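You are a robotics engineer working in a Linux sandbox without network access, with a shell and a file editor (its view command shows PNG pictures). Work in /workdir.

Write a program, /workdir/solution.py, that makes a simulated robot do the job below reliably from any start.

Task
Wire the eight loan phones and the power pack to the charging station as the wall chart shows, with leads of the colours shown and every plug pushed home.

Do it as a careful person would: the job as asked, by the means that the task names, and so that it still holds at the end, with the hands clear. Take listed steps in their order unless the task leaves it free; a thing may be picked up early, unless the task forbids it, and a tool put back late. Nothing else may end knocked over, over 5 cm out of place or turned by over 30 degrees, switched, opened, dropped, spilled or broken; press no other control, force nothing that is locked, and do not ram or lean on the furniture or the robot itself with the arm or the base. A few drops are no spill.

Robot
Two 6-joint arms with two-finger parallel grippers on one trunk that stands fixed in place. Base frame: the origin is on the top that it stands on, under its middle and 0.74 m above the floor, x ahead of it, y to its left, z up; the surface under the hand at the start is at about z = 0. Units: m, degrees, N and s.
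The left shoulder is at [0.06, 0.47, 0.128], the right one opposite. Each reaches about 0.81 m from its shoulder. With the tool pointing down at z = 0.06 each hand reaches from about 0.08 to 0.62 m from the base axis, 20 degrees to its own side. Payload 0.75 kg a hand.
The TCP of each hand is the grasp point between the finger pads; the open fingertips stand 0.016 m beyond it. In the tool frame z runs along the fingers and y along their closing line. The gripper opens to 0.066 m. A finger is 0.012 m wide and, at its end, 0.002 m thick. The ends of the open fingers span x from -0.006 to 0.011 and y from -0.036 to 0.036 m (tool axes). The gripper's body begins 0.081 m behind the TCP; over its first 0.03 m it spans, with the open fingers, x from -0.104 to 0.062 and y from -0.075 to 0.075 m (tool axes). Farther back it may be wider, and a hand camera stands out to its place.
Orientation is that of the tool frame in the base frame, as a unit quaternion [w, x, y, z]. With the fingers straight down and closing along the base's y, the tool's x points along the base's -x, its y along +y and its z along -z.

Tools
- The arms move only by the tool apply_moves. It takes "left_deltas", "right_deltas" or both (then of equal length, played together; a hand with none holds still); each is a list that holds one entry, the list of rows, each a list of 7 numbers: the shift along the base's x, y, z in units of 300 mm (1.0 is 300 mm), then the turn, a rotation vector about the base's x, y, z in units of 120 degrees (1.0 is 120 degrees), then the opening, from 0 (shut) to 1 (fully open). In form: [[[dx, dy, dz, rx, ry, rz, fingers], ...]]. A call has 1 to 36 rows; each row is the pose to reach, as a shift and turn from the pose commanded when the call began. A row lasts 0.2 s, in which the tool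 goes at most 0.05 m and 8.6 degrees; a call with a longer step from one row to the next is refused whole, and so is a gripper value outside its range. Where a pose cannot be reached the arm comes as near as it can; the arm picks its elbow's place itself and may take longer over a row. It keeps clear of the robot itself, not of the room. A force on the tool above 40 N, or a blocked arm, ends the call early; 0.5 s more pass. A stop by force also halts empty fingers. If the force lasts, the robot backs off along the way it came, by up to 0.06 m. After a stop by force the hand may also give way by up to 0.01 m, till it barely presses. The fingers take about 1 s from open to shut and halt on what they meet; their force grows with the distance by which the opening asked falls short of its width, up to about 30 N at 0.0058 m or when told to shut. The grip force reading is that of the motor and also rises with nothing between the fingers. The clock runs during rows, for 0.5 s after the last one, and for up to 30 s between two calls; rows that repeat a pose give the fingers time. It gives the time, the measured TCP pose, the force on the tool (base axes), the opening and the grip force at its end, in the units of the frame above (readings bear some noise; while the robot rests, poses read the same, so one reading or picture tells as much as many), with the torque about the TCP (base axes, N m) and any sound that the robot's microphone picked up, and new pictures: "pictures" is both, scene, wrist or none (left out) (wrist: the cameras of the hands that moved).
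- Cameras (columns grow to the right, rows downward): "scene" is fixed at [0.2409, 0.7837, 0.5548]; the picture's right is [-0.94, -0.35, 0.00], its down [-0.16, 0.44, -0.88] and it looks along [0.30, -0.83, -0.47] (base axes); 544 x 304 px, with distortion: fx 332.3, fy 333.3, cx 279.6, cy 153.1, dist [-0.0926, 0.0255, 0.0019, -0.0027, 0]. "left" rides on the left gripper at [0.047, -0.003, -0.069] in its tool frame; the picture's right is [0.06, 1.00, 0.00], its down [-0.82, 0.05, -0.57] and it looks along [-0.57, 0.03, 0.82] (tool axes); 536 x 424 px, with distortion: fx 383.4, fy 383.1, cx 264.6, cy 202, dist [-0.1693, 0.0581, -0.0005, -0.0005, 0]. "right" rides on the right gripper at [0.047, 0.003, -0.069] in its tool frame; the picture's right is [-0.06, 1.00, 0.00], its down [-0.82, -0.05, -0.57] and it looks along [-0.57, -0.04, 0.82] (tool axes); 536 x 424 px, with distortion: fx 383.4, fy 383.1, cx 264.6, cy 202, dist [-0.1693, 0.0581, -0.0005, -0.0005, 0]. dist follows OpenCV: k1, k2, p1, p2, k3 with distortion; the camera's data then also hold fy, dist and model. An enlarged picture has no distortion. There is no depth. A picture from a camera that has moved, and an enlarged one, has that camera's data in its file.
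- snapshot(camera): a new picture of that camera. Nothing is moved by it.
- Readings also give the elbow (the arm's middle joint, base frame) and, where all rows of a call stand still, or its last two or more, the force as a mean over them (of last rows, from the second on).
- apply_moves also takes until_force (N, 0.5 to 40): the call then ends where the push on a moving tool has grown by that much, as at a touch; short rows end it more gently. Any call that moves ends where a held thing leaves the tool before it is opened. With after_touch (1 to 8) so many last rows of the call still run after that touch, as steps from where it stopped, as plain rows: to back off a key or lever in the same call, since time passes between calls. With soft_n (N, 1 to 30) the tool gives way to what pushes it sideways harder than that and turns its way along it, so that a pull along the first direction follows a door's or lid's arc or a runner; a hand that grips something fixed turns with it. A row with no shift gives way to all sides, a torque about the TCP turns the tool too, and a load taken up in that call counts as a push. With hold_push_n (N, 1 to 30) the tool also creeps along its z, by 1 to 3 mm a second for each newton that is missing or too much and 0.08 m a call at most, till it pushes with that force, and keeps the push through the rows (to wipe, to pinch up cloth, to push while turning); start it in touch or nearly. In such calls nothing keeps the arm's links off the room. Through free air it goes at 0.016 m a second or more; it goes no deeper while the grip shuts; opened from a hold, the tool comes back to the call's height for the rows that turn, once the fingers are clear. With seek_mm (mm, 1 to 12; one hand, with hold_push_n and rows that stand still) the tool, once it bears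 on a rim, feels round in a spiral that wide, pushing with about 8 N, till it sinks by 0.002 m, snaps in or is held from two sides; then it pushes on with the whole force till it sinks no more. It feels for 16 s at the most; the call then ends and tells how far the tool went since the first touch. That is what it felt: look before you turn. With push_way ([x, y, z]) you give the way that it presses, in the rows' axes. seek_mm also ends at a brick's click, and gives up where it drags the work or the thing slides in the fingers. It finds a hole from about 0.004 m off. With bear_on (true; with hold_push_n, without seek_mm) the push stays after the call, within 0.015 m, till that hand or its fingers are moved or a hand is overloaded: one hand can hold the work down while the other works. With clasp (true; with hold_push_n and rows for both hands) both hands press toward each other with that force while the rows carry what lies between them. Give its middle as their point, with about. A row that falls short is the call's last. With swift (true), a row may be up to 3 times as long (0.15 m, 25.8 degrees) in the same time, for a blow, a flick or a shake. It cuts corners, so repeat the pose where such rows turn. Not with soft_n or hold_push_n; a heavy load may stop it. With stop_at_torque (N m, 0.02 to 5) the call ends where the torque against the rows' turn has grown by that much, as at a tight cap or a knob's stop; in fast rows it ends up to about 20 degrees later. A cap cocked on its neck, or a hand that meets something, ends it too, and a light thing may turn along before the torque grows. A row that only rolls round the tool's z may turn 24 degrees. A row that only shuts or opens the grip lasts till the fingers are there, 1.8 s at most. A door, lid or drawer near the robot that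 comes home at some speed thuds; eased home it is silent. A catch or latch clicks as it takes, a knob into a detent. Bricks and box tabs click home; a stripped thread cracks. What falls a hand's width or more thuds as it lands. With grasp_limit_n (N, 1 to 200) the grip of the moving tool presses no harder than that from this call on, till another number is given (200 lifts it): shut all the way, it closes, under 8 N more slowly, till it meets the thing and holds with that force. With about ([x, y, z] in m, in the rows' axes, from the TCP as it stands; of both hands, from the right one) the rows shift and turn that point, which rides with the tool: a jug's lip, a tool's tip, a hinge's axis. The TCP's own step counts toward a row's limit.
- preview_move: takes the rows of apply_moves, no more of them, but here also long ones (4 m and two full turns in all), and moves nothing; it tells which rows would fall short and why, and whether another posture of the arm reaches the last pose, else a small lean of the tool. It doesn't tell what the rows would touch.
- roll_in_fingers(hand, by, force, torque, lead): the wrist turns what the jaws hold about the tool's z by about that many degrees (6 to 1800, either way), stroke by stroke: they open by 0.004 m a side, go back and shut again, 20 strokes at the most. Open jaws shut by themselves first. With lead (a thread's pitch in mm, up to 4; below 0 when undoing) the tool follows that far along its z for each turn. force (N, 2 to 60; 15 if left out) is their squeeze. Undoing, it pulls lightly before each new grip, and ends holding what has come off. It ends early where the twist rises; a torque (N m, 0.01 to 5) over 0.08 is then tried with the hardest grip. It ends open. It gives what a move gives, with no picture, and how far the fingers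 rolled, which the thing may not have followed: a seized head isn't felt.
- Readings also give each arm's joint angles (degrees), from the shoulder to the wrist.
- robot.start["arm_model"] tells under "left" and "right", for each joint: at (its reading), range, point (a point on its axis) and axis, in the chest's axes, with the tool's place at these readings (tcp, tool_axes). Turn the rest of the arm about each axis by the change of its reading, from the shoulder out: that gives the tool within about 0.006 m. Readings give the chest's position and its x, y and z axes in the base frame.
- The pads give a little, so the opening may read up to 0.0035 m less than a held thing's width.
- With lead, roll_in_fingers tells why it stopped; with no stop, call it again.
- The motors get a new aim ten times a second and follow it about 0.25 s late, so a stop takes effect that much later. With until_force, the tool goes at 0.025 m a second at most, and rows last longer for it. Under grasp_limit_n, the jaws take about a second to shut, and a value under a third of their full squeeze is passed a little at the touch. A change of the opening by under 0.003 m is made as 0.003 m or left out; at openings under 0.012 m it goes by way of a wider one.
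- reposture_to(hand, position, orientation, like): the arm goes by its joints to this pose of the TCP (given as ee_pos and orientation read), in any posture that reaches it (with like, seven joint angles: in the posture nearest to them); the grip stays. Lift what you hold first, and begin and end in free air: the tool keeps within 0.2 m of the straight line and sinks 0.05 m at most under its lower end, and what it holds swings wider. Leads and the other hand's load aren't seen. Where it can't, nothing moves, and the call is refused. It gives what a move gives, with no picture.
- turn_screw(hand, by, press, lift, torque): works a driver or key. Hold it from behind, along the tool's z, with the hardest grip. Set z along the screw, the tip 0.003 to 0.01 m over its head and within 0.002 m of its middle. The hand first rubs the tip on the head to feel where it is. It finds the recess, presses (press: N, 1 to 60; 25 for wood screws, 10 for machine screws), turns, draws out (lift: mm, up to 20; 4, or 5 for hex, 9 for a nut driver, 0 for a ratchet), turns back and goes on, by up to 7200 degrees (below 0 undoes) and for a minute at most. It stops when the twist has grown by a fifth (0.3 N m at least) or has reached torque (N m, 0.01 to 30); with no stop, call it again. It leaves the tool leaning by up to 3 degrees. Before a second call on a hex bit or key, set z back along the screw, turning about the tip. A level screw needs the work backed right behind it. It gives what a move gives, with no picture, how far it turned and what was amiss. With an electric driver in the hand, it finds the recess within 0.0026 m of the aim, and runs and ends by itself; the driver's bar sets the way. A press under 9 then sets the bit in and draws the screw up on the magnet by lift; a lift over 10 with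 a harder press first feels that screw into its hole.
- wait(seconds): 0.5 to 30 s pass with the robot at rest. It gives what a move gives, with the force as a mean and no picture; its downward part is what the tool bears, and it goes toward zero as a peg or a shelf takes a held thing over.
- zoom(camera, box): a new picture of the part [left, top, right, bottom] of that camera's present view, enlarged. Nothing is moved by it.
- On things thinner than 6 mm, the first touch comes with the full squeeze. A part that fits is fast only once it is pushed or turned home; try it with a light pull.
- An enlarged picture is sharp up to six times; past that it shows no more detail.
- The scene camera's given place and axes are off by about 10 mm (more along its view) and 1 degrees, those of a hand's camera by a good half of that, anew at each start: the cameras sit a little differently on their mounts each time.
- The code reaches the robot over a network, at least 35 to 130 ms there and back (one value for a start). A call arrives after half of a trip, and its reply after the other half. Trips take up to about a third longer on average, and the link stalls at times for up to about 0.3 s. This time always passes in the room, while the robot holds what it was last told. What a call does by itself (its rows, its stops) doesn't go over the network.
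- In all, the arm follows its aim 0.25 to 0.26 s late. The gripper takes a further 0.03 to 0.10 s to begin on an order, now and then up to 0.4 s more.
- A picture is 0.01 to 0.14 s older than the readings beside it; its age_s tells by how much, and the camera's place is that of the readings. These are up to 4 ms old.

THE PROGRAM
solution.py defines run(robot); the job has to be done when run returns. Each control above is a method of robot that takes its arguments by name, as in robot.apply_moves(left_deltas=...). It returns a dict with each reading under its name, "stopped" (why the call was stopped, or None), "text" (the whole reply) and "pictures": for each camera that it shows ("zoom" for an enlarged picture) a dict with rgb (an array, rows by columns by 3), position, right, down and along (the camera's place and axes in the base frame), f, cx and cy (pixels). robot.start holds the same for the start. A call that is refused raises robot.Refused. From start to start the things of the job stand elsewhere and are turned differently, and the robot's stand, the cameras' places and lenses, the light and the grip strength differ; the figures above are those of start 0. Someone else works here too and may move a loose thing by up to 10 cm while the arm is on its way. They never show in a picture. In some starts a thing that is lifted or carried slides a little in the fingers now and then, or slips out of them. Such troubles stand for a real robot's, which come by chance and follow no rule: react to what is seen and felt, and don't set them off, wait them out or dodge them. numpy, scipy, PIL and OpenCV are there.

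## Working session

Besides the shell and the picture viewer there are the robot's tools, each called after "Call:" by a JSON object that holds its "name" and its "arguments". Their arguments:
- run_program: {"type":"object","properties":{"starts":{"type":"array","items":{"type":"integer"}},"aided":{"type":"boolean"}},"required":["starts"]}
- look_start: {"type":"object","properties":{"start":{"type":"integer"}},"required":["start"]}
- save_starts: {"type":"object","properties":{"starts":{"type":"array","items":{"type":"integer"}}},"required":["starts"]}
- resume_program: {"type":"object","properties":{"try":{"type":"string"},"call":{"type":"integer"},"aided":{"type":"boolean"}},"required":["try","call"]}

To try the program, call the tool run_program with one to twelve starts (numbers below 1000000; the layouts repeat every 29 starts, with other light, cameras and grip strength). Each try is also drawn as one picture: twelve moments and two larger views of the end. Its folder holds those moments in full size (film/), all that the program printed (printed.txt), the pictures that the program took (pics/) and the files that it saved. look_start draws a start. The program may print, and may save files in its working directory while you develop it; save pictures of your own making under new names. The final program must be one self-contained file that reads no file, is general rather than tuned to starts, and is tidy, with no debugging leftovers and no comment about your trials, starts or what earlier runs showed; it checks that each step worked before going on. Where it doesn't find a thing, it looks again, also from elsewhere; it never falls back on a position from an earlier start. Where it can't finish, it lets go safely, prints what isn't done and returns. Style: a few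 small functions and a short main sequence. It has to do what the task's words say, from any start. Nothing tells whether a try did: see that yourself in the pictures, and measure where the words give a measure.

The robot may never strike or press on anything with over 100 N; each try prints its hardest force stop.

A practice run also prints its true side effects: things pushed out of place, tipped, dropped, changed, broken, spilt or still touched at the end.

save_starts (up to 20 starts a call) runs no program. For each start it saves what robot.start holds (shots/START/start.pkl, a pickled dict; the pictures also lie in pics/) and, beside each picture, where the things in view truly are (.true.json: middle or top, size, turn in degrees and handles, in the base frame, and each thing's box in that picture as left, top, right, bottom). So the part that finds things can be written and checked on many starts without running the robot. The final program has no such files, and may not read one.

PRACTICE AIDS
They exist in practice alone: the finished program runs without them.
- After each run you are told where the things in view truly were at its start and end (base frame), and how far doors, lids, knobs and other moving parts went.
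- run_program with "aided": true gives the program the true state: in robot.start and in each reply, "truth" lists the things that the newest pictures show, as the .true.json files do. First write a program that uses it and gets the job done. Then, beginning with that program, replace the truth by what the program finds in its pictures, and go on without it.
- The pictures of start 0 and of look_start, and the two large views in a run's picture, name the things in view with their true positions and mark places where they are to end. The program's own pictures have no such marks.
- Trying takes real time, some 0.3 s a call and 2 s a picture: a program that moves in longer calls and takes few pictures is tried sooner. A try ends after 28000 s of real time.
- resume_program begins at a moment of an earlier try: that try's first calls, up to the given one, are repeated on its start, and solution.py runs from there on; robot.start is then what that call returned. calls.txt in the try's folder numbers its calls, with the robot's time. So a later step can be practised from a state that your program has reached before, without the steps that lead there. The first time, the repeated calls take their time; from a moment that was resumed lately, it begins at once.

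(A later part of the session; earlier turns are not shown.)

Call:
{"name": "run_program", "arguments": {"starts": [0,1,3,4,5,6,7,8,16,20,22,26]}}

```text
start 0: the program ran to its end; ended at 31 s after 34 calls; force stops 0; side effects: none; picture: runs/006_start0/film.png
truly, at the start (base frame, m): white lead middle [0.19, 0.214, 0.002]; wide plug middle [0.28, 0.245, 0.004], turned -83.0 degrees; narrow plug middle [0.284, 0.206, 0.004], turned -83.0 degrees; red lead middle [0.275, 0.217, 0.006]; wide plug middle [0.367, 0.234, 0.004], turned -91.0 degrees; narrow plug middle [0.366, 0.194, 0.004], turned -91.0 degrees; white lead middle [0.256, 0.091, 0.002]; wide plug middle [0.333, 0.146, 0.004], turned -67.0 degrees; narrow plug middle [0.349, 0.11, 0.004], turned -67.0 degrees; red lead middle [0.26, 0.034, 0.002]; wide plug middle [0.35, 0.066, 0.004], turned -83.0 degrees; narrow plug middle [0.354, 0.026, 0.004], turned -83.0 degrees; red lead middle [0.247, -0.038, 0.002]; wide plug middle [0.339, -0.01, 0.004], turned -86.0 degrees; narrow plug middle [0.341, -0.05, 0.004], turned -86.0 degrees; white lead middle [0.291, -0.106, 0.002]
truly, at the end (base frame, m): white lead middle [0.19, 0.214, 0.002]; wide plug middle [0.28, 0.245, 0.004], turned -83.0 degrees; narrow plug middle [0.284, 0.206, 0.004], turned -83.0 degrees; red lead middle [0.275, 0.217, 0.006]; wide plug middle [0.367, 0.234, 0.004], turned -91.0 degrees; narrow plug middle [0.366, 0.194, 0.004], turned -91.0 degrees; white lead middle [0.256, 0.091, 0.002]; wide plug middle [0.333, 0.146, 0.004], turned -67.0 degrees; narrow plug middle [0.349, 0.11, 0.004], turned -67.0 degrees; red lead middle [0.26, 0.034, 0.002]; wide plug middle [0.35, 0.066, 0.004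], turned -83.0 degrees; narrow plug middle [0.354, 0.026, 0.004], turned -83.0 degrees; red lead middle [0.247, -0.038, 0.002]; wide plug middle [0.339, -0.01, 0.004], turned -86.0 degrees; narrow plug middle [0.341, -0.05, 0.004], turned -86.0 degrees; white lead middle [0.291, -0.106, 0.002]
   [2] snapshot ['taken']
   [3] snapshot ['taken']
   [5] snapshot ['taken']
   [6] snapshot ['taken']
   [8] snapshot ['taken']
   [9] snapshot ['taken']
   [11] snapshot ['taken']
   [12] snapshot ['taken']
   [14] snapshot ['taken']
   [15] snapshot ['taken']
   [17] snapshot ['taken']
   [18] snapshot ['taken']
   [20] snapshot ['taken']
   [21] snapshot ['taken']
station [441.07  -4.12   0.04] -1.018553218910447 13
left [ 0.42  0.41  0.44 -2.31  1.87  0.28] [-0.41  1.15  8.48] [-0.66  0.15  0.09]
right [ 1.87  0.49  0.03 -3.09 -0.69 -2.94] [-3.05  4.51  0.55] [ 0.17  0.19 -0.03]
res [0.4  0.3  0.52 0.1  0.12 0.06]
   [23] snapshot ['taken']
   [24] snapshot ['taken']
   [26] snapshot ['taken']
   [27] snapshot ['taken']
   [29] snapshot ['taken']
   [30] snapshot ['taken']
   [32] snapshot ['taken']
   [33] snapshot ['taken']
   [34] preview_move ['every row is in reach']
every row is in reach
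real 67 cpu 5

start 1: the program ran to its end; ended at 29 s after 34 calls; force stops 0; side effects: none; picture: runs/006_start1/film.png
truly, at the start (base frame, m): white lead middle [0.169, 0.268, 0.002]; wide plug middle [0.263, 0.28, 0.004], turned -96.0 degrees; narrow plug middle [0.259, 0.24, 0.004], turned -96.0 degrees; red lead middle [0.261, 0.214, 0.002]; wide plug middle [0.334, 0.277, 0.004], turned -84.0 degrees; narrow plug middle [0.337, 0.238, 0.004], turned -84.0 degrees; white lead middle [0.211, 0.125, 0.002]; wide plug middle [0.303, 0.15, 0.004], turned -88.0 degrees; narrow plug middle [0.304, 0.11, 0.004], turned -88.0 degrees; red lead middle [0.229, 0.057, 0.002]; wide plug middle [0.324, 0.066, 0.004], turned -97.0 degrees; narrow plug middle [0.319, 0.026, 0.004], turned -97.0 degrees; red lead middle [0.25, -0.033, 0.002]; wide plug middle [0.343, -0.012, 0.004], turned -90.0 degrees; narrow plug middle [0.343, -0.052, 0.004], turned -90.0 degrees; white lead middle [0.243, -0.109, 0.002]
truly, at the end (base frame, m): white lead middle [0.169, 0.268, 0.002]; wide plug middle [0.263, 0.28, 0.004], turned -96.0 degrees; narrow plug middle [0.259, 0.24, 0.004], turned -96.0 degrees; red lead middle [0.261, 0.214, 0.002]; wide plug middle [0.334, 0.277, 0.004], turned -84.0 degrees; narrow plug middle [0.337, 0.238, 0.004], turned -84.0 degrees; white lead middle [0.211, 0.125, 0.002]; wide plug middle [0.303, 0.15, 0.004], turned -88.0 degrees; narrow plug middle [0.304, 0.11, 0.004], turned -88.0 degrees; red lead middle [0.229, 0.057, 0.002]; wide plug middle [0.324, 0.066, 0.004], turned -97.0 degrees; narrow plug middle [0.319, 0.026, 0.004], turned -97.0 degrees; red lead middle [0.25, -0.033, 0.002]; wide plug middle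 [0.343, -0.012, 0.004], turned -90.0 degrees; narrow plug middle [0.343, -0.052, 0.004], turned -90.0 degrees; white lead middle [0.243, -0.109, 0.002]
   [2] snapshot ['taken']
   [3] snapshot ['taken']
   [5] snapshot ['taken']
   [6] snapshot ['taken']
   [8] snapshot ['taken']
   [9] snapshot ['taken']
   [11] snapshot ['taken']
   [12] snapshot ['taken']
   [14] snapshot ['taken']
   [15] snapshot ['taken']
   [17] snapshot ['taken']
   [18] snapshot ['taken']
   [20] snapshot ['taken']
   [21] snapshot ['taken']
station [398.65  -6.64  -0.01] 3.357258606612104 11
left [-2.14 -0.38  0.64  5.93 -1.34 -4.61] [-1.28 -3.38 -6.7 ] [0.44 0.01 0.35]
right [-0.83  0.03  0.24  4.57 -2.54 -0.86] [-3.69  3.14 -4.79] [-0.27  0.52  0.36]
res [0.57 0.37 0.66 0.11 0.09 0.04]
   [23] snapshot ['taken']
   [24] snapshot ['taken']
   [26] snapshot ['taken']
   [27] snapshot ['taken']
   [29] snapshot ['taken']
   [30] snapshot ['taken']
   [32] snapshot ['taken']
   [33] snapshot ['taken']
   [34] preview_move ['every row is in reach']
every row is in reach
real 58 cpu 5

start 3: the program ran to its end; ended at 32 s after 34 calls; force stops 0; side effects: none; picture: runs/006_start3/film.png
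truly, at the start (base frame, m): white lead middle [0.381, 0.43, 0.002]; wide plug middle [0.476, 0.43, 0.004], turned -102.0 degrees; narrow plug middle [0.467, 0.391, 0.004], turned -102.0 degrees; red lead middle [0.324, 0.291, 0.002]; wide plug middle [0.415, 0.318, 0.004], turned -86.0 degrees; narrow plug middle [0.418, 0.278, 0.004], turned -86.0 degrees; white lead middle [0.255, 0.218, 0.002]; wide plug middle [0.35, 0.209, 0.004], turned -108.0 degrees; narrow plug middle [0.337, 0.171, 0.004], turned -108.0 degrees; red lead middle [0.312, 0.116, 0.002]; wide plug middle [0.407, 0.121, 0.004], turned -99.0 degrees; narrow plug middle [0.4, 0.081, 0.004], turned -99.0 degrees; red lead middle [0.232, 0.041, 0.002]; wide plug middle [0.325, 0.057, 0.004], turned -93.0 degrees; narrow plug middle [0.323, 0.017, 0.004], turned -93.0 degrees; white lead middle [0.236, -0.055, 0.002]
truly, at the end (base frame, m): white lead middle [0.381, 0.43, 0.002]; wide plug middle [0.476, 0.43, 0.004], turned -102.0 degrees; narrow plug middle [0.467, 0.391, 0.004], turned -102.0 degrees; red lead middle [0.324, 0.291, 0.002]; wide plug middle [0.415, 0.318, 0.004], turned -86.0 degrees; narrow plug middle [0.418, 0.278, 0.004], turned -86.0 degrees; white lead middle [0.255, 0.218, 0.002]; wide plug middle [0.35, 0.209, 0.004], turned -108.0 degrees; narrow plug middle [0.337, 0.171, 0.004], turned -108.0 degrees; red lead middle [0.312, 0.116, 0.002]; wide plug middle [0.407, 0.121, 0.004], turned -99.0 degrees; narrow plug middle [0.4, 0.081, 0.004], turned -99.0 degrees; red lead middle [0.232, 0.041, 0.002]; wide plug middle [0.325, 0.057, 0.004], turned -93.0 degrees; narrow plug middle [0.323, 0.017, 0.004], turned -93.0 degrees; white lead middle [0.236, -0.055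, 0.002]
   [2] snapshot ['taken']
   [3] snapshot ['taken']
   [5] snapshot ['taken']
   [6] snapshot ['taken']
   [8] snapshot ['taken']
   [9] snapshot ['taken']
   [11] snapshot ['taken']
   [12] snapshot ['taken']
   [14] snapshot ['taken']
   [15] snapshot ['taken']
   [17] snapshot ['taken']
   [18] snapshot ['taken']
   [20] snapshot ['taken']
   [21] snapshot ['taken']
station [460.2   47.57   0.03] 0.9949934504361054 13
left [-0.31  0.01  0.65  0.15  1.6  -0.17] [-1.1  -6.95 -1.59] [0.29 0.16 0.14]
right [-0.59  0.07  0.36  3.4   0.98  0.99] [-0.86  0.73 -8.83] [ 0.32 -0.23 -0.08]
res [0.54 0.44 0.68 0.1  0.16 0.07]
   [23] snapshot ['taken']
   [24] snapshot ['taken']
   [26] snapshot ['taken']
   [27] snapshot ['taken']
   [29] snapshot ['taken']
   [30] snapshot ['taken']
   [32] snapshot ['taken']
   [33] snapshot ['taken']
   [34] preview_move ['every row is in reach']
every row is in reach
real 73 cpu 5

start 4: the program ran to its end; ended at 31 s after 34 calls; force stops 0; side effects: none; picture: runs/006_start4/film.png
truly, at the start (base frame, m): white lead middle [0.297, 0.228, 0.002]; wide plug middle [0.384, 0.265, 0.004], turned -79.0 degrees; narrow plug middle [0.391, 0.225, 0.004], turned -79.0 degrees; red lead middle [0.276, 0.169, 0.002]; wide plug middle [0.369, 0.191, 0.004], turned -90.0 degrees; narrow plug middle [0.369, 0.151, 0.004], turned -90.0 degrees; white lead middle [0.262, 0.059, 0.002]; wide plug middle [0.348, 0.1, 0.004], turned -77.0 degrees; narrow plug middle [0.357, 0.06, 0.004], turned -77.0 degrees; red lead middle [0.252, -0.012, 0.002]; wide plug middle [0.342, 0.019, 0.004], turned -83.0 degrees; narrow plug middle [0.346, -0.021, 0.004], turned -83.0 degrees; red lead middle [0.309, -0.059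, 0.002]; wide plug middle [0.403, -0.043, 0.004], turned -93.0 degrees; narrow plug middle [0.401, -0.083, 0.004], turned -93.0 degrees; white lead middle [0.291, -0.171, 0.002]
truly, at the end (base frame, m): white lead middle [0.297, 0.228, 0.002]; wide plug middle [0.384, 0.265, 0.004], turned -79.0 degrees; narrow plug middle [0.391, 0.225, 0.004], turned -79.0 degrees; red lead middle [0.276, 0.169, 0.002]; wide plug middle [0.369, 0.191, 0.004], turned -90.0 degrees; narrow plug middle [0.369, 0.151, 0.004], turned -90.0 degrees; white lead middle [0.262, 0.059, 0.002]; wide plug middle [0.348, 0.1, 0.004], turned -77.0 degrees; narrow plug middle [0.357, 0.06, 0.004], turned -77.0 degrees; red lead middle [0.252, -0.012, 0.002]; wide plug middle [0.342, 0.019, 0.004], turned -83.0 degrees; narrow plug middle [0.346, -0.021, 0.004], turned -83.0 degrees; red lead middle [0.309, -0.059, 0.002]; wide plug middle [0.403, -0.043, 0.004], turned -93.0 degrees; narrow plug middle [0.401, -0.083, 0.004], turned -93.0 degrees; white lead middle [0.291, -0.171, 0.002]
   [2] snapshot ['taken']
   [3] snapshot ['taken']
   [5] snapshot ['taken']
   [6] snapshot ['taken']
   [8] snapshot ['taken']
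   [9] snapshot ['taken']
   [11] snapshot ['taken']
   [12] snapshot ['taken']
   [14] snapshot ['taken']
   [15] snapshot ['taken']
   [17] snapshot ['taken']
   [18] snapshot ['taken']
   [20] snapshot ['taken']
   [21] snapshot ['taken']
station [452.85 -59.68  -0.01] -1.1890837139787198 10
left [ 0.12  0.42 -0.16  0.51 -0.34 -4.8 ] [ 6.76 -6.23 -6.24] [ 0.28 -0.06  0.2 ]
right [ 0.61  0.68 -0.08 -1.26 -0.63  0.85] [-0.49  4.76  3.61] [0.18 0.17 0.19]
res [0.38 0.29 0.55 0.09 0.07 0.07]
   [23] snapshot ['taken']
   [24] snapshot ['taken']
   [26] snapshot ['taken']
   [27] snapshot ['taken']
   [29] snapshot ['taken']
   [30] snapshot ['taken']
   [32] snapshot ['taken']
   [33] snapshot ['taken']
   [34] preview_move ['every row is in reach']
every row is in reach
real 74 cpu 4

start 5: the program ran to its end; ended at 32 s after 34 calls; force stops 0; side effects: none; picture: runs/006_start5/film.png
truly, at the start (base frame, m): white lead middle [0.24, 0.293, 0.002]; wide plug middle [0.326, 0.251, 0.004], turned -129.0 degrees; narrow plug middle [0.3, 0.22, 0.004], turned -129.0 degrees; red lead middle [0.244, 0.167, 0.002]; wide plug middle [0.339, 0.177, 0.004], turned -97.0 degrees; narrow plug middle [0.334, 0.137, 0.004], turned -97.0 degrees; white lead middle [0.283, 0.076, 0.002]; wide plug middle [0.376, 0.096, 0.004], turned -90.0 degrees; narrow plug middle [0.376, 0.056, 0.004], turned -90.0 degrees; red lead middle [0.28, -0.017, 0.002]; wide plug middle [0.371, 0.017, 0.004], turned -78.0 degrees; narrow plug middle [0.373, -0.022, 0.004], turned -81.0 degrees; red lead middle [0.283, -0.08, 0.003]; wide plug middle [0.374, -0.059, 0.004], turned -87.0 degrees; narrow plug middle [0.377, -0.096, 0.004], turned -90.0 degrees; white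 lead middle [0.259, -0.132, 0.002]
truly, at the end (base frame, m): white lead middle [0.24, 0.293, 0.002]; wide plug middle [0.326, 0.251, 0.004], turned -129.0 degrees; narrow plug middle [0.3, 0.22, 0.004], turned -129.0 degrees; red lead middle [0.244, 0.167, 0.002]; wide plug middle [0.339, 0.177, 0.004], turned -97.0 degrees; narrow plug middle [0.334, 0.137, 0.004], turned -97.0 degrees; white lead middle [0.283, 0.076, 0.002]; wide plug middle [0.376, 0.096, 0.004], turned -90.0 degrees; red lead middle [0.28, -0.017, 0.002]; wide plug middle [0.371, 0.017, 0.004], turned -78.0 degrees; narrow plug middle [0.373, -0.022, 0.004], turned -81.0 degrees; red lead middle [0.283, -0.08, 0.003]; wide plug middle [0.374, -0.059, 0.004], turned -87.0 degrees; narrow plug middle [0.377, -0.096, 0.004], turned -90.0 degrees; white lead middle [0.259, -0.132, 0.002]; wide plug middle [0.355, -0.13, 0.004], turned -102.0 degrees
   [2] snapshot ['taken']
   [3] snapshot ['taken']
   [5] snapshot ['taken']
   [6] snapshot ['taken']
   [8] snapshot ['taken']
   [9] snapshot ['taken']
   [11] snapshot ['taken']
   [12] snapshot ['taken']
   [14] snapshot ['taken']
   [15] snapshot ['taken']
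   [17] snapshot ['taken']
   [18] snapshot ['taken']
   [20] snapshot ['taken']
   [21] snapshot ['taken']
station [447.71 -55.77  -0.01] 5.250751328783582 9
left [ 0.39  0.45  0.22 -1.98 -0.9  -3.38] [-2.67 -3.46  2.9 ] [-0.37  0.46  0.6 ]
right [ 1.19  0.45 -0.32 -0.83  0.25 -1.07] [ 1.86 -2.48 -9.13] [0.34 0.2  0.04]
res [0.49 0.34 0.66 0.09 0.15 0.1 ]
   [23] snapshot ['taken']
   [24] snapshot ['taken']
   [26] snapshot ['taken']
   [27] snapshot ['taken']
   [29] snapshot ['taken']
   [30] snapshot ['taken']
   [32] snapshot ['taken']
   [33] snapshot ['taken']
   [34] preview_move ['every row is in reach']
every row is in reach
real 74 cpu 5

start 6: the program ran to its end; ended at 32 s after 34 calls; force stops 0; side effects: none; picture: runs/006_start6/film.png
truly, at the start (base frame, m): white lead middle [0.24, 0.386, 0.002]; wide plug middle [0.332, 0.364, 0.004], turned -116.0 degrees; narrow plug middle [0.315, 0.328, 0.004], turned -116.0 degrees; red lead middle [0.169, 0.242, 0.003]; wide plug middle [0.262, 0.263, 0.004], turned -87.0 degrees; narrow plug middle [0.262, 0.223, 0.004], turned -94.0 degrees; white lead middle [0.175, 0.199, 0.003]; wide plug middle [0.267, 0.189, 0.005], turned -111.0 degrees; narrow plug middle [0.256, 0.144, 0.004], turned -113.0 degrees; red lead middle [0.265, 0.118, 0.002]; wide plug middle [0.333, 0.187, 0.004], turned -82.0 degrees; narrow plug middle [0.338, 0.147, 0.004], turned -82.0 degrees; red lead middle [0.197, 0.016, 0.002]; wide plug middle [0.289, 0.04, 0.004], turned -88.0 degrees; narrow plug middle [0.29, 0.0, 0.004], turned -88.0 degrees; white lead middle [0.181, -0.043, 0.002]
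truly, at the end (base frame, m): white lead middle [0.24, 0.386, 0.002]; wide plug middle [0.332, 0.364, 0.004], turned -116.0 degrees; narrow plug middle [0.315, 0.328, 0.004], turned -116.0 degrees; red lead middle [0.169, 0.242, 0.003]; wide plug middle [0.262, 0.263, 0.004], turned -87.0 degrees; narrow plug middle [0.262, 0.223, 0.004], turned -94.0 degrees; white lead middle [0.175, 0.199, 0.003]; wide plug middle [0.267, 0.189, 0.005], turned -111.0 degrees; narrow plug middle [0.256, 0.144, 0.004], turned -113.0 degrees; red lead middle [0.265, 0.118, 0.002]; wide plug middle [0.333, 0.187, 0.004], turned -82.0 degrees; narrow plug middle [0.338, 0.147, 0.004], turned -82.0 degrees; red lead middle [0.197, 0.016, 0.002]; wide plug middle [0.289, 0.04, 0.004], turned -88.0 degrees; narrow plug middle [0.29, 0.0, 0.004], turned -88.0 degrees; white lead middle [0.181, -0.043, 0.002]
   [2] snapshot ['taken']
   [3] snapshot ['taken']
   [5] snapshot ['taken']
   [6] snapshot ['taken']
   [8] snapshot ['taken']
   [9] snapshot ['taken']
   [11] snapshot ['taken']
   [12] snapshot ['taken']
   [14] snapshot ['taken']
   [15] snapshot ['taken']
   [17] snapshot ['taken']
   [18] snapshot ['taken']
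   [20] snapshot ['taken']
   [21] snapshot ['taken']
station [408.35  33.18   0.03] 6.849356177956382 13
left [-0.34  0.15  0.37  0.88 -0.15  1.38] [0.47 4.76 0.36] [-0.3  -0.35 -0.35]
right [-0.89  0.28  0.28  3.1  -0.61 -3.83] [ 0.56 -4.1  -9.01] [-0.34  0.37 -0.02]
res [0.38 0.34 0.58 0.15 0.21 0.14]
   [23] snapshot ['taken']
   [24] snapshot ['taken']
   [26] snapshot ['taken']
   [27] snapshot ['taken']
   [29] snapshot ['taken']
   [30] snapshot ['taken']
   [32] snapshot ['taken']
   [33] snapshot ['taken']
   [34] preview_move ['every row is in reach']
every row is in reach
real 73 cpu 6

start 7: the program ran to its end; ended at 29 s after 34 calls; force stops 0; side effects: none; picture: runs/006_start7/film.png
truly, at the start (base frame, m): white lead middle [0.106, 0.316, 0.002]; wide plug middle [0.196, 0.356, 0.004], turned -74.0 degrees; narrow plug middle [0.198, 0.313, 0.004], turned -77.0 degrees; red lead middle [0.133, 0.251, 0.002]; wide plug middle [0.224, 0.275, 0.004], turned -86.0 degrees; narrow plug middle [0.227, 0.239, 0.004], turned -88.0 degrees; white lead middle [0.155, 0.188, 0.002]; wide plug middle [0.249, 0.203, 0.004], turned -93.0 degrees; narrow plug middle [0.247, 0.163, 0.004], turned -93.0 degrees; red lead middle [0.169, 0.174, 0.005]; wide plug middle [0.26, 0.156, 0.011], turned -115.0 degrees; narrow plug middle [0.254, 0.137, 0.004], turned -102.0 degrees; red lead middle [0.201, 0.1, 0.002]; wide plug middle [0.295, 0.081, 0.004], turned -112.0 degrees; narrow plug middle [0.278, 0.045, 0.004], turned -113.0 degrees; white lead middle [0.167, -0.03, 0.002]
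truly, at the end (base frame, m): white lead middle [0.106, 0.316, 0.002]; wide plug middle [0.196, 0.356, 0.004], turned -74.0 degrees; narrow plug middle [0.198, 0.313, 0.004], turned -77.0 degrees; red lead middle [0.133, 0.251, 0.002]; wide plug middle [0.224, 0.275, 0.004], turned -86.0 degrees; narrow plug middle [0.227, 0.239, 0.004], turned -88.0 degrees; white lead middle [0.155, 0.188, 0.002]; wide plug middle [0.249, 0.203, 0.004], turned -93.0 degrees; narrow plug middle [0.247, 0.163, 0.004], turned -93.0 degrees; red lead middle [0.169, 0.174, 0.005]; wide plug middle [0.26, 0.156, 0.011], turned -115.0 degrees; narrow plug middle [0.254, 0.137, 0.004], turned -102.0 degrees; red lead middle [0.201, 0.1, 0.002]; wide plug middle [0.295, 0.081, 0.004], turned -112.0 degrees; narrow plug middle [0.278, 0.045, 0.004], turned -113.0 degrees; white lead middle [0.167, -0.03, 0.002]
   [2] snapshot ['taken']
   [3] snapshot ['taken']
   [5] snapshot ['taken']
   [6] snapshot ['taken']
   [8] snapshot ['taken']
   [9] snapshot ['taken']
   [11] snapshot ['taken']
   [12] snapshot ['taken']
   [14] snapshot ['taken']
   [15] snapshot ['taken']
   [17] snapshot ['taken']
   [18] snapshot ['taken']
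   [20] snapshot ['taken']
   [21] snapshot ['taken']
station [340.38  45.82   0.01] -2.533759983669826 14
left [ 0.84  0.4   0.63 -1.28 -1.92  0.61] [  0.55   2.44 -14.15] [ 0.39 -0.4  -0.33]
right [ 0.29  0.1   0.15 -0.87  0.71  0.6 ] [5.13 1.99 5.09] [0.33 0.12 0.06]
res [0.46 0.39 0.23 0.06 0.11 0.08]
   [23] snapshot ['taken']
   [24] snapshot ['taken']
   [26] snapshot ['taken']
   [27] snapshot ['taken']
   [29] snapshot ['taken']
   [30] snapshot ['taken']
   [32] snapshot ['taken']
   [33] snapshot ['taken']
   [34] preview_move ['every row is in reach']
every row is in reach
real 69 cpu 5

start 8: the program ran to its end; ended at 30 s after 34 calls; force stops 0; side effects: none; picture: runs/006_start8/film.png
truly, at the start (base frame, m): white lead middle [0.188, 0.223, 0.002]; wide plug middle [0.251, 0.294, 0.004], turned -54.0 degrees; narrow plug middle [0.274, 0.262, 0.004], turned -54.0 degrees; red lead middle [0.258, 0.186, 0.004]; wide plug middle [0.344, 0.226, 0.004], turned -76.0 degrees; narrow plug middle [0.354, 0.187, 0.004], turned -80.0 degrees; white lead middle [0.261, 0.149, 0.002]; wide plug middle [0.36, 0.144, 0.004], turned -102.0 degrees; narrow plug middle [0.338, 0.106, 0.004], turned -100.0 degrees; red lead middle [0.248, 0.045, 0.002]; wide plug middle [0.34, 0.069, 0.004], turned -87.0 degrees; narrow plug middle [0.342, 0.029, 0.004], turned -87.0 degrees; red lead middle [0.239, -0.021, 0.002]; wide plug middle [0.331, -0.002, 0.004], turned -89.0 degrees; narrow plug middle [0.332, -0.037, 0.004], turned -92.0 degrees; white lead middle [0.206, -0.021, 0.005]
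truly, at the end (base frame, m): white lead middle [0.188, 0.223, 0.002]; wide plug middle [0.251, 0.294, 0.004], turned -54.0 degrees; narrow plug middle [0.274, 0.262, 0.004], turned -54.0 degrees; red lead middle [0.258, 0.186, 0.004]; wide plug middle [0.344, 0.226, 0.004], turned -76.0 degrees; narrow plug middle [0.354, 0.187, 0.004], turned -80.0 degrees; white lead middle [0.261, 0.149, 0.002]; wide plug middle [0.36, 0.144, 0.004], turned -102.0 degrees; narrow plug middle [0.338, 0.106, 0.004], turned -100.0 degrees; red lead middle [0.248, 0.045, 0.002]; wide plug middle [0.34, 0.069, 0.004], turned -87.0 degrees; narrow plug middle [0.342, 0.029, 0.004], turned -87.0 degrees; red lead middle [0.239, -0.021, 0.002]; wide plug middle [0.331, -0.002, 0.004], turned -89.0 degrees; narrow plug middle [0.332, -0.037, 0.004], turned -92.0 degrees; white lead middle [0.206, -0.021, 0.005]
   [2] snapshot ['taken']
   [3] snapshot ['taken']
   [5] snapshot ['taken']
   [6] snapshot ['taken']
   [8] snapshot ['taken']
   [9] snapshot ['taken']
   [11] snapshot ['taken']
   [12] snapshot ['taken']
   [14] snapshot ['taken']
   [15] snapshot ['taken']
   [17] snapshot ['taken']
   [18] snapshot ['taken']
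   [20] snapshot ['taken']
   [21] snapshot ['taken']
station [404.22 -10.39   0.  ] 0.812084319515109 13
left [-0.7  -0.34  0.72  3.28  0.58  3.63] [6.44 3.51 5.62] [-0.12 -0.15 -0.46]
right [ 0.38  0.47  0.44 -1.24  1.51 -0.06] [-0.35  2.21  1.24] [0.17 0.2  0.14]
res [0.52 0.64 0.45 0.14 0.14 0.15]
   [23] snapshot ['taken']
   [24] snapshot ['taken']
   [26] snapshot ['taken']
   [27] snapshot ['taken']
   [29] snapshot ['taken']
   [30] snapshot ['taken']
   [32] snapshot ['taken']
   [33] snapshot ['taken']
   [34] preview_move ['every row is in reach']
every row is in reach
real 70 cpu 5

start 16: the program ran to its end; ended at 30 s after 34 calls; force stops 0; side effects: none; picture: runs/006_start16/film.png
truly, at the start (base frame, m): white lead middle [0.23, 0.232, 0.002]; wide plug middle [0.32, 0.261, 0.004], turned -84.0 degrees; narrow plug middle [0.323, 0.221, 0.004], turned -84.0 degrees; red lead middle [0.234, 0.16, 0.002]; wide plug middle [0.326, 0.185, 0.004], turned -87.0 degrees; narrow plug middle [0.328, 0.145, 0.004], turned -87.0 degrees; white lead middle [0.289, 0.114, 0.002]; wide plug middle [0.386, 0.114, 0.004], turned -111.0 degrees; narrow plug middle [0.371, 0.077, 0.004], turned -111.0 degrees; red lead middle [0.277, -0.044, 0.003]; wide plug middle [0.351, 0.013, 0.004], turned -63.0 degrees; narrow plug middle [0.365, -0.009, 0.004], turned -60.0 degrees; red lead middle [0.278, -0.085, 0.003]; wide plug middle [0.369, -0.062, 0.005], turned -89.0 degrees; narrow plug middle [0.373, -0.099, 0.004], turned -87.0 degrees; white lead middle [0.29, -0.145, 0.002]
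truly, at the end (base frame, m): white lead middle [0.23, 0.232, 0.002]; wide plug middle [0.32, 0.261, 0.004], turned -84.0 degrees; narrow plug middle [0.323, 0.221, 0.004], turned -84.0 degrees; red lead middle [0.234, 0.16, 0.002]; wide plug middle [0.326, 0.185, 0.004], turned -87.0 degrees; narrow plug middle [0.328, 0.145, 0.004], turned -87.0 degrees; white lead middle [0.289, 0.114, 0.002]; wide plug middle [0.386, 0.114, 0.004], turned -111.0 degrees; narrow plug middle [0.371, 0.077, 0.004], turned -111.0 degrees; red lead middle [0.277, -0.044, 0.003]; wide plug middle [0.351, 0.013, 0.004], turned -63.0 degrees; narrow plug middle [0.365, -0.009, 0.004], turned -60.0 degrees; red lead middle [0.278, -0.085, 0.003]; wide plug middle [0.369, -0.062, 0.005], turned -89.0 degrees; narrow plug middle [0.373, -0.099, 0.004], turned -87.0 degrees; white lead middle [0.29, -0.145, 0.002]
   [2] snapshot ['taken']
   [3] snapshot ['taken']
   [5] snapshot ['taken']
   [6] snapshot ['taken']
   [8] snapshot ['taken']
   [9] snapshot ['taken']
   [11] snapshot ['taken']
   [12] snapshot ['taken']
   [14] snapshot ['taken']
   [15] snapshot ['taken']
   [17] snapshot ['taken']
   [18] snapshot ['taken']
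   [20] snapshot ['taken']
   [21] snapshot ['taken']
station [422.49 -62.73   0.02] -0.5149224126791974 12
left [ 0.67  0.37 -0.18  0.91 -0.51 -3.02] [1.46 0.3  0.81] [ 0.64 -0.11  0.12]
right [ 0.25  0.32  0.67 -2.16  1.85  2.46] [7.07 0.4  7.47] [ 0.59 -0.01  0.06]
res [0.47 0.33 0.62 0.13 0.1  0.11]
   [23] snapshot ['taken']
   [24] snapshot ['taken']
   [26] snapshot ['taken']
   [27] snapshot ['taken']
   [29] snapshot ['taken']
   [30] snapshot ['taken']
   [32] snapshot ['taken']
   [33] snapshot ['taken']
   [34] preview_move ['every row is in reach']
every row is in reach
real 54 cpu 5

start 20: the program ran to its end; ended at 31 s after 34 calls; force stops 0; side effects: none; picture: runs/006_start20/film.png
truly, at the start (base frame, m): white lead middle [0.259, 0.315, 0.002]; wide plug middle [0.347, 0.351, 0.004], turned -80.0 degrees; narrow plug middle [0.354, 0.312, 0.004], turned -80.0 degrees; red lead middle [0.179, 0.201, 0.002]; wide plug middle [0.273, 0.216, 0.004], turned -93.0 degrees; narrow plug middle [0.271, 0.176, 0.004], turned -93.0 degrees; white lead middle [0.269, 0.197, 0.004]; wide plug middle [0.362, 0.212, 0.004], turned -94.0 degrees; narrow plug middle [0.359, 0.173, 0.004], turned -94.0 degrees; red lead middle [0.264, 0.079, 0.003]; wide plug middle [0.345, 0.123, 0.004], turned -73.0 degrees; narrow plug middle [0.358, 0.099, 0.004], turned -72.0 degrees; red lead middle [0.265, 0.043, 0.003]; wide plug middle [0.363, 0.04, 0.005], turned -101.0 degrees; narrow plug middle [0.349, 0.006, 0.004], turned -97.0 degrees; white lead middle [0.266, -0.062, 0.002]
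truly, at the end (base frame, m): white lead middle [0.259, 0.315, 0.002]; wide plug middle [0.347, 0.351, 0.004], turned -80.0 degrees; narrow plug middle [0.354, 0.312, 0.004], turned -80.0 degrees; red lead middle [0.179, 0.201, 0.002]; wide plug middle [0.273, 0.216, 0.004], turned -93.0 degrees; narrow plug middle [0.271, 0.176, 0.004], turned -93.0 degrees; white lead middle [0.269, 0.197, 0.004]; wide plug middle [0.362, 0.212, 0.004], turned -94.0 degrees; narrow plug middle [0.359, 0.173, 0.004], turned -94.0 degrees; red lead middle [0.264, 0.079, 0.003]; wide plug middle [0.345, 0.123, 0.004], turned -73.0 degrees; narrow plug middle [0.358, 0.099, 0.004], turned -72.0 degrees; red lead middle [0.265, 0.043, 0.003]; wide plug middle [0.363, 0.04, 0.005], turned -101.0 degrees; narrow plug middle [0.349, 0.006, 0.004], turned -97.0 degrees; white lead middle [0.266, -0.062, 0.002]
   [2] snapshot ['taken']
   [3] snapshot ['taken']
   [5] snapshot ['taken']
   [6] snapshot ['taken']
   [8] snapshot ['taken']
   [9] snapshot ['taken']
   [11] snapshot ['taken']
   [12] snapshot ['taken']
   [14] snapshot ['taken']
   [15] snapshot ['taken']
   [17] snapshot ['taken']
   [18] snapshot ['taken']
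   [20] snapshot ['taken']
   [21] snapshot ['taken']
station [443.68  36.46   0.01] 4.958467622781547 13
left [-0.02  0.6  -0.24  0.48 -0.12  2.56] [-1.08  5.02  4.47] [-0.05  0.19 -0.03]
right [ 0.75  0.5   0.   -1.55 -0.59 -1.08] [ 4.6   6.04 -7.39] [ 0.03 -0.38 -0.41]
res [0.4  0.33 0.43 0.14 0.12 0.12]
   [23] snapshot ['taken']
   [24] snapshot ['taken']
   [26] snapshot ['taken']
   [27] snapshot ['taken']
   [29] snapshot ['taken']
   [30] snapshot ['taken']
   [32] snapshot ['taken']
   [33] snapshot ['taken']
   [34] preview_move ['every row is in reach']
every row is in reach
real 72 cpu 6

start 22: the program ran to its end; ended at 32 s after 34 calls; force stops 0; side effects: none; picture: runs/006_start22/film.png
truly, at the start (base frame, m): white lead middle [0.117, 0.304, 0.002]; wide plug middle [0.205, 0.339, 0.004], turned -80.0 degrees; red lead middle [0.11, 0.189, 0.002]; wide plug middle [0.199, 0.221, 0.004], turned -82.0 degrees; white lead middle [0.068, 0.08, 0.003]; wide plug middle [0.162, 0.094, 0.004], turned -94.0 degrees; red lead middle [0.133, 0.049, 0.002]; wide plug middle [0.226, 0.07, 0.004], turned -90.0 degrees; red lead middle [0.129, -0.017, 0.002]; white lead middle [0.133, -0.102, 0.002]; wide plug middle [0.226, -0.082, 0.004], turned -90.0 degrees; white lead middle [0.111, -0.18, 0.002]; wide plug middle [0.203, -0.158, 0.004], turned -89.0 degrees; red lead middle [0.111, -0.249, 0.002]; wide plug middle [0.206, -0.237, 0.004], turned -95.0 degrees; black lead middle [0.056, -0.327, 0.002]
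truly, at the end (base frame, m): white lead middle [0.117, 0.304, 0.002]; wide plug middle [0.205, 0.339, 0.004], turned -80.0 degrees; narrow plug middle [0.211, 0.3, 0.004], turned -80.0 degrees; red lead middle [0.11, 0.189, 0.002]; wide plug middle [0.199, 0.221, 0.004], turned -82.0 degrees; narrow plug middle [0.205, 0.182, 0.004], turned -82.0 degrees; white lead middle [0.068, 0.08, 0.003]; wide plug middle [0.162, 0.094, 0.004], turned -94.0 degrees; narrow plug middle [0.159, 0.054, 0.004], turned -94.0 degrees; red lead middle [0.133, 0.049, 0.002]; wide plug middle [0.226, 0.07, 0.004], turned -90.0 degrees; narrow plug middle [0.226, 0.03, 0.004], turned -90.0 degrees; red lead middle [0.129, -0.017, 0.002]; wide plug middle [0.224, -0.004, 0.004], turned -95.0 degrees; narrow plug middle [0.22, -0.044, 0.004], turned -95.0 degrees; white lead middle [0.133, -0.102, 0.002]
   [2] snapshot ['taken']
   [3] snapshot ['taken']
   [5] snapshot ['taken']
   [6] snapshot ['taken']
   [8] snapshot ['taken']
   [9] snapshot ['taken']
   [11] snapshot ['taken']
   [12] snapshot ['taken']
   [14] snapshot ['taken']
   [15] snapshot ['taken']
   [17] snapshot ['taken']
   [18] snapshot ['taken']
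   [20] snapshot ['taken']
   [21] snapshot ['taken']
station [274.72 -13.91   0.06] 1.6084596410042198 12
left [ 0.02  0.12  0.12  0.75 -0.65 -0.05] [-4.76  3.55  7.55] [ 1.42 -0.07  0.03]
right [ 0.91  0.81 -0.27 -2.98  0.1   1.12] [-2.8  -3.62 -9.08] [0.48 0.18 0.25]
res [0.52 0.45 0.33 0.1  0.12 0.08]
   [23] snapshot ['taken']
   [24] snapshot ['taken']
   [26] snapshot ['taken']
   [27] snapshot ['taken']
   [29] snapshot ['taken']
   [30] snapshot ['taken']
   [32] snapshot ['taken']
   [33] snapshot ['taken']
   [34] preview_move ['every row is in reach']
every row is in reach
real 59 cpu 5

start 26: the program ran to its end; ended at 29 s after 34 calls; force stops 0; side effects: none; picture: runs/006_start26/film.png
truly, at the start (base frame, m): white lead middle [0.176, 0.264, 0.002]; wide plug middle [0.26, 0.307, 0.004], turned -75.0 degrees; narrow plug middle [0.27, 0.269, 0.004], turned -75.0 degrees; red lead middle [0.111, 0.199, 0.002]; wide plug middle [0.203, 0.224, 0.004], turned -87.0 degrees; narrow plug middle [0.204, 0.184, 0.004], turned -87.0 degrees; white lead middle [0.15, 0.105, 0.003]; wide plug middle [0.24, 0.146, 0.004], turned -75.0 degrees; red lead middle [0.129, 0.054, 0.003]; wide plug middle [0.219, 0.063, 0.005], turned -97.0 degrees; narrow plug middle [0.223, 0.031, 0.004], turned -94.0 degrees; red lead middle [0.141, -0.019, 0.002]; wide plug middle [0.234, 0.0, 0.004], turned -91.0 degrees; narrow plug middle [0.233, -0.04, 0.004], turned -91.0 degrees; white lead middle [0.107, -0.11, 0.003]; wide plug middle [0.199, -0.088, 0.005], turned -90.0 degrees
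truly, at the end (base frame, m): white lead middle [0.176, 0.264, 0.002]; wide plug middle [0.26, 0.307, 0.004], turned -75.0 degrees; narrow plug middle [0.27, 0.269, 0.004], turned -75.0 degrees; red lead middle [0.111, 0.199, 0.002]; wide plug middle [0.203, 0.224, 0.004], turned -87.0 degrees; narrow plug middle [0.204, 0.184, 0.004], turned -87.0 degrees; white lead middle [0.15, 0.105, 0.003]; wide plug middle [0.24, 0.146, 0.004], turned -75.0 degrees; red lead middle [0.129, 0.054, 0.003]; wide plug middle [0.219, 0.063, 0.005], turned -97.0 degrees; narrow plug middle [0.223, 0.031, 0.004], turned -94.0 degrees; red lead middle [0.141, -0.019, 0.002]; wide plug middle [0.234, 0.0, 0.004], turned -91.0 degrees; narrow plug middle [0.233, -0.04, 0.004], turned -91.0 degrees; white lead middle [0.107, -0.11, 0.003]; wide plug middle [0.199, -0.088, 0.005], turned -90.0 degrees
   [2] snapshot ['taken']
   [3] snapshot ['taken']
   [5] snapshot ['taken']
   [6] snapshot ['taken']
   [8] snapshot ['taken']
   [9] snapshot ['taken']
   [11] snapshot ['taken']
   [12] snapshot ['taken']
   [14] snapshot ['taken']
   [15] snapshot ['taken']
   [17] snapshot ['taken']
   [18] snapshot ['taken']
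   [20] snapshot ['taken']
   [21] snapshot ['taken']
station [311.15 -11.07   0.08] -1.0777140085029568 13
left [-0.16 -0.1   0.43  1.37  0.12 -3.03] [3.04 0.91 7.14] [ 0.69 -0.02  0.15]
right [ 0.11  0.23  0.37  0.27  0.74 -0.78] [-0.63  5.86 -3.81] [ 0.26 -0.51 -0.41]
res [0.44 0.62 0.29 0.14 0.13 0.11]
   [23] snapshot ['taken']
   [24] snapshot ['taken']
   [26] snapshot ['taken']
   [27] snapshot ['taken']
   [29] snapshot ['taken']
   [30] snapshot ['taken']
   [32] snapshot ['taken']
   [33] snapshot ['taken']
   [34] preview_move ['every row is in reach']
every row is in reach
real 54 cpu 5
```

```bash
df -h /workdir | tail -1
```

```text
/dev/vda        252G  2.7G   79G   4% /
```

```bash
cd /workdir; ls; ls src my runs | head -100; cat src/a_base.py
```

```text
my
pics
runs
shots
solution.py
src
start0
my:
D.pkl
F.pkl
S.pkl
__pycache__
all.pkl
ba0.pkl
ba0.py
ba1.pkl
ba1.py
ba2.pkl
ba2.py
coarse.py
dev.py
feat.py
fit1.py
fit2.py
fit3.py
fit4.py
geo.py
kin.py
lay.py
m.png
m2.png
mont.py
obs.pkl
t1.py

runs:
002_start1
004_start0
005_start0
005_start29
005_start58
006_start0
006_start1
006_start16
006_start20
006_start22
006_start26
006_start3
006_start4
006_start5
006_start6
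006_start7
006_start8

src:
a_base.py
b_arm.py
c_station.py
import itertools

import cv2
import numpy as np
from numpy.linalg import inv, norm
from scipy import ndimage
from scipy.optimize import linear_sum_assignment
from scipy.spatial.transform import Rotation

MM, DEG = 0.001, np.pi / 180


# ---------------------------------------------------------------- geometry

def frame(rotation, position):
    T = np.eye(4)
    T[:3, :3], T[:3, 3] = rotation, position
    return T


def shift(x=0.0, y=0.0, z=0.0):
    return frame(np.eye(3), (x, y, z))


def twist(v):
    """The pose with translation v[:3] and rotation vector v[3:]."""
    return frame(cv2.Rodrigues(np.array(v[3:6], float))[0], v[:3])


def turn(x=0.0, y=0.0, z=0.0):
    return twist((0, 0, 0, x, y, z))


def gap(A, B):
    """Shift and rotation vector, in base axes, that take pose A to pose B."""
    return np.r_[B[:3, 3] - A[:3, 3], Rotation.from_matrix(B[:3, :3] @ A[:3, :3].T).as_rotvec()]


def moved(A, step):
    return frame(twist(step)[:3, :3] @ A[:3, :3], A[:3, 3] + step[:3])


def carry(T, points):
    return np.asarray(points) @ T[:3, :3].T + T[:3, 3]


def heading(T):
    return np.arctan2(T[1, 0], T[0, 0])


def hand(pitch):
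    """Fingers down and closing along y, their tips leaning ahead by pitch."""
    return turn(y=np.pi - pitch)


def solve(residual, x, sigma, scales):
    """Robust Gauss-Newton fit with a zero-mean prior; gives the estimate and its covariance."""
    x, sigma = np.array(x, float), np.asarray(sigma, float)
    for scale in scales:
        r = residual(x)
        J = np.array([residual(x + d) - r for d in np.diag(sigma * 1e-3)]).T * 1e3
        weight = 1 / (1 + (r / scale) ** 2)
        spread = inv(J.T @ (J * weight[:, None]) + np.eye(len(x)))
        x -= sigma * (spread @ (J.T @ (weight * r) + x / sigma))
    return x, spread * np.outer(sigma, sigma)


# ---------------------------------------------------------------- pictures

LYING = frame([[0, -1, 0], [-1, 0, 0], [0, 0, -1]], (0, 0, 0))    # picture axes on a level face
UPRIGHT = frame([[0, 0, 1], [-1, 0, 0], [0, -1, 0]], (0, 0, 0))   # and on one that faces the robot


class View:
    """A hand camera's picture, with its lens and its pose in the base frame."""

    def __init__(self, arm, picture):
        self.arm, self.q, self.width, self.rgb = arm, arm.q, arm.width, picture["rgb"].astype("f")
        self.grey = self.rgb.mean(2)
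        self.focal = np.array([picture["f"], picture.get("fy", picture["f"])])
        self.centre = np.array([picture["cx"], picture["cy"]])
        self.lens = picture.get("dist", np.zeros(5))
        self.tool = arm.tool
        self.pose = self.tool @ arm.camera

    def project(self, points, pose=None):
        k1, k2, p1, p2, _ = self.lens
        local = carry(inv(self.pose if pose is None else pose), points)
        depth = np.maximum(local[..., 2], MM)
        x, y = local[..., 0] / depth, local[..., 1] / depth
        r = np.minimum(x * x + y * y, 1.5)
        gain = 1 + r * (k1 + r * k2) + 2 * (p1 * y + p2 * x) * (r < 1.5)
        return np.stack([x * gain + p2 * r, y * gain + p1 * r], -1) * self.focal + self.centre

    def inside(self, pixels, margin=0):
        return ((pixels >= margin) & (pixels <= np.array(self.grey.shape[::-1]) - 1 - margin)).all(-1)

    def flat(self, image, plane, size, step):
        """The image as it lies on the x-y plane of a pose, over size around its origin."""
        u, v = grid(size, step)
        return sample(image, self.project(carry(plane, np.stack([u, v, 0 * u], -1))))


def grid(size, step):
    return np.meshgrid(*[step * np.arange(-(n := int(side / step / 2)), n + 1) for side in size])


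def sample(image, pixels):
    return cv2.remap(image, pixels.astype("f"), None, cv2.INTER_LINEAR)


def block(u, v, width, height):
    step = u[0, 1] - u[0, 0]
    return np.clip((width / 2 - abs(u)) / step + 0.5, 0, 1) * np.clip((height / 2 - abs(v)) / step + 0.5, 0, 1)


def disc(u, v, width):
    return np.clip((width / 2 - np.hypot(u, v)) / (u[0, 1] - u[0, 0]) + 0.5, 0, 1)


def lettering(u, v, text, width, height, stroke=17):
    page = np.zeros((200, 100 + 110 * len(text)), np.uint8)
    for i, letter in enumerate(text):
        cv2.putText(page, letter, (40 + 110 * i, 150), cv2.FONT_HERSHEY_SIMPLEX, 4, 1, stroke)
    x, y, w, h = cv2.boundingRect(page)
    page = cv2.GaussianBlur(page.astype("f"), (0, 0), 0.6 * (u[0, 1] - u[0, 0]) * h / height)
    return sample(page, np.stack([x + w * (0.5 + u / width), y + h * (0.5 + v / height)], -1))


def correlate(patch, pattern):
    grain = np.random.default_rng(0).random(patch.shape, "f")   # keeps blank areas from matching
    return cv2.matchTemplate(patch + 2 * grain, cv2.GaussianBlur(pattern.astype("f"), (0, 0), 0.7), cv2.TM_CCOEFF_NORMED)


def spot(view, plane, mark, reach):
    """Where on a plane, within reach of its origin, a mark shows, and how well it matches."""
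    size, draw = mark
    if not view.inside(view.project(plane[:3, 3])):
        return None, 0
    step = max(0.8 * norm(plane[:3, 3] - view.pose[:3, 3]) / view.focal[0], 0.15 * MM)
    patch = view.flat(view.grey, plane, np.array(size) * MM + 2 * reach + 4 * step, step)
    score = correlate(patch, draw(*grid(size, step / MM)))
    row, col = np.unravel_index(score.argmax(), score.shape)
    if not (0 < row < len(score) - 1 and 0 < col < score.shape[1] - 1):
        return None, 0
    top = [(a - c) / (2 * (a - 2 * b + c)) for a, b, c in (score[row, col - 1:col + 2], score[row - 1:row + 2, col])]
    u, v = (np.add((col, row), top) - np.array(score.shape[::-1]) // 2) * step
    return carry(plane, (u, v, 0)), score[row, col]
```

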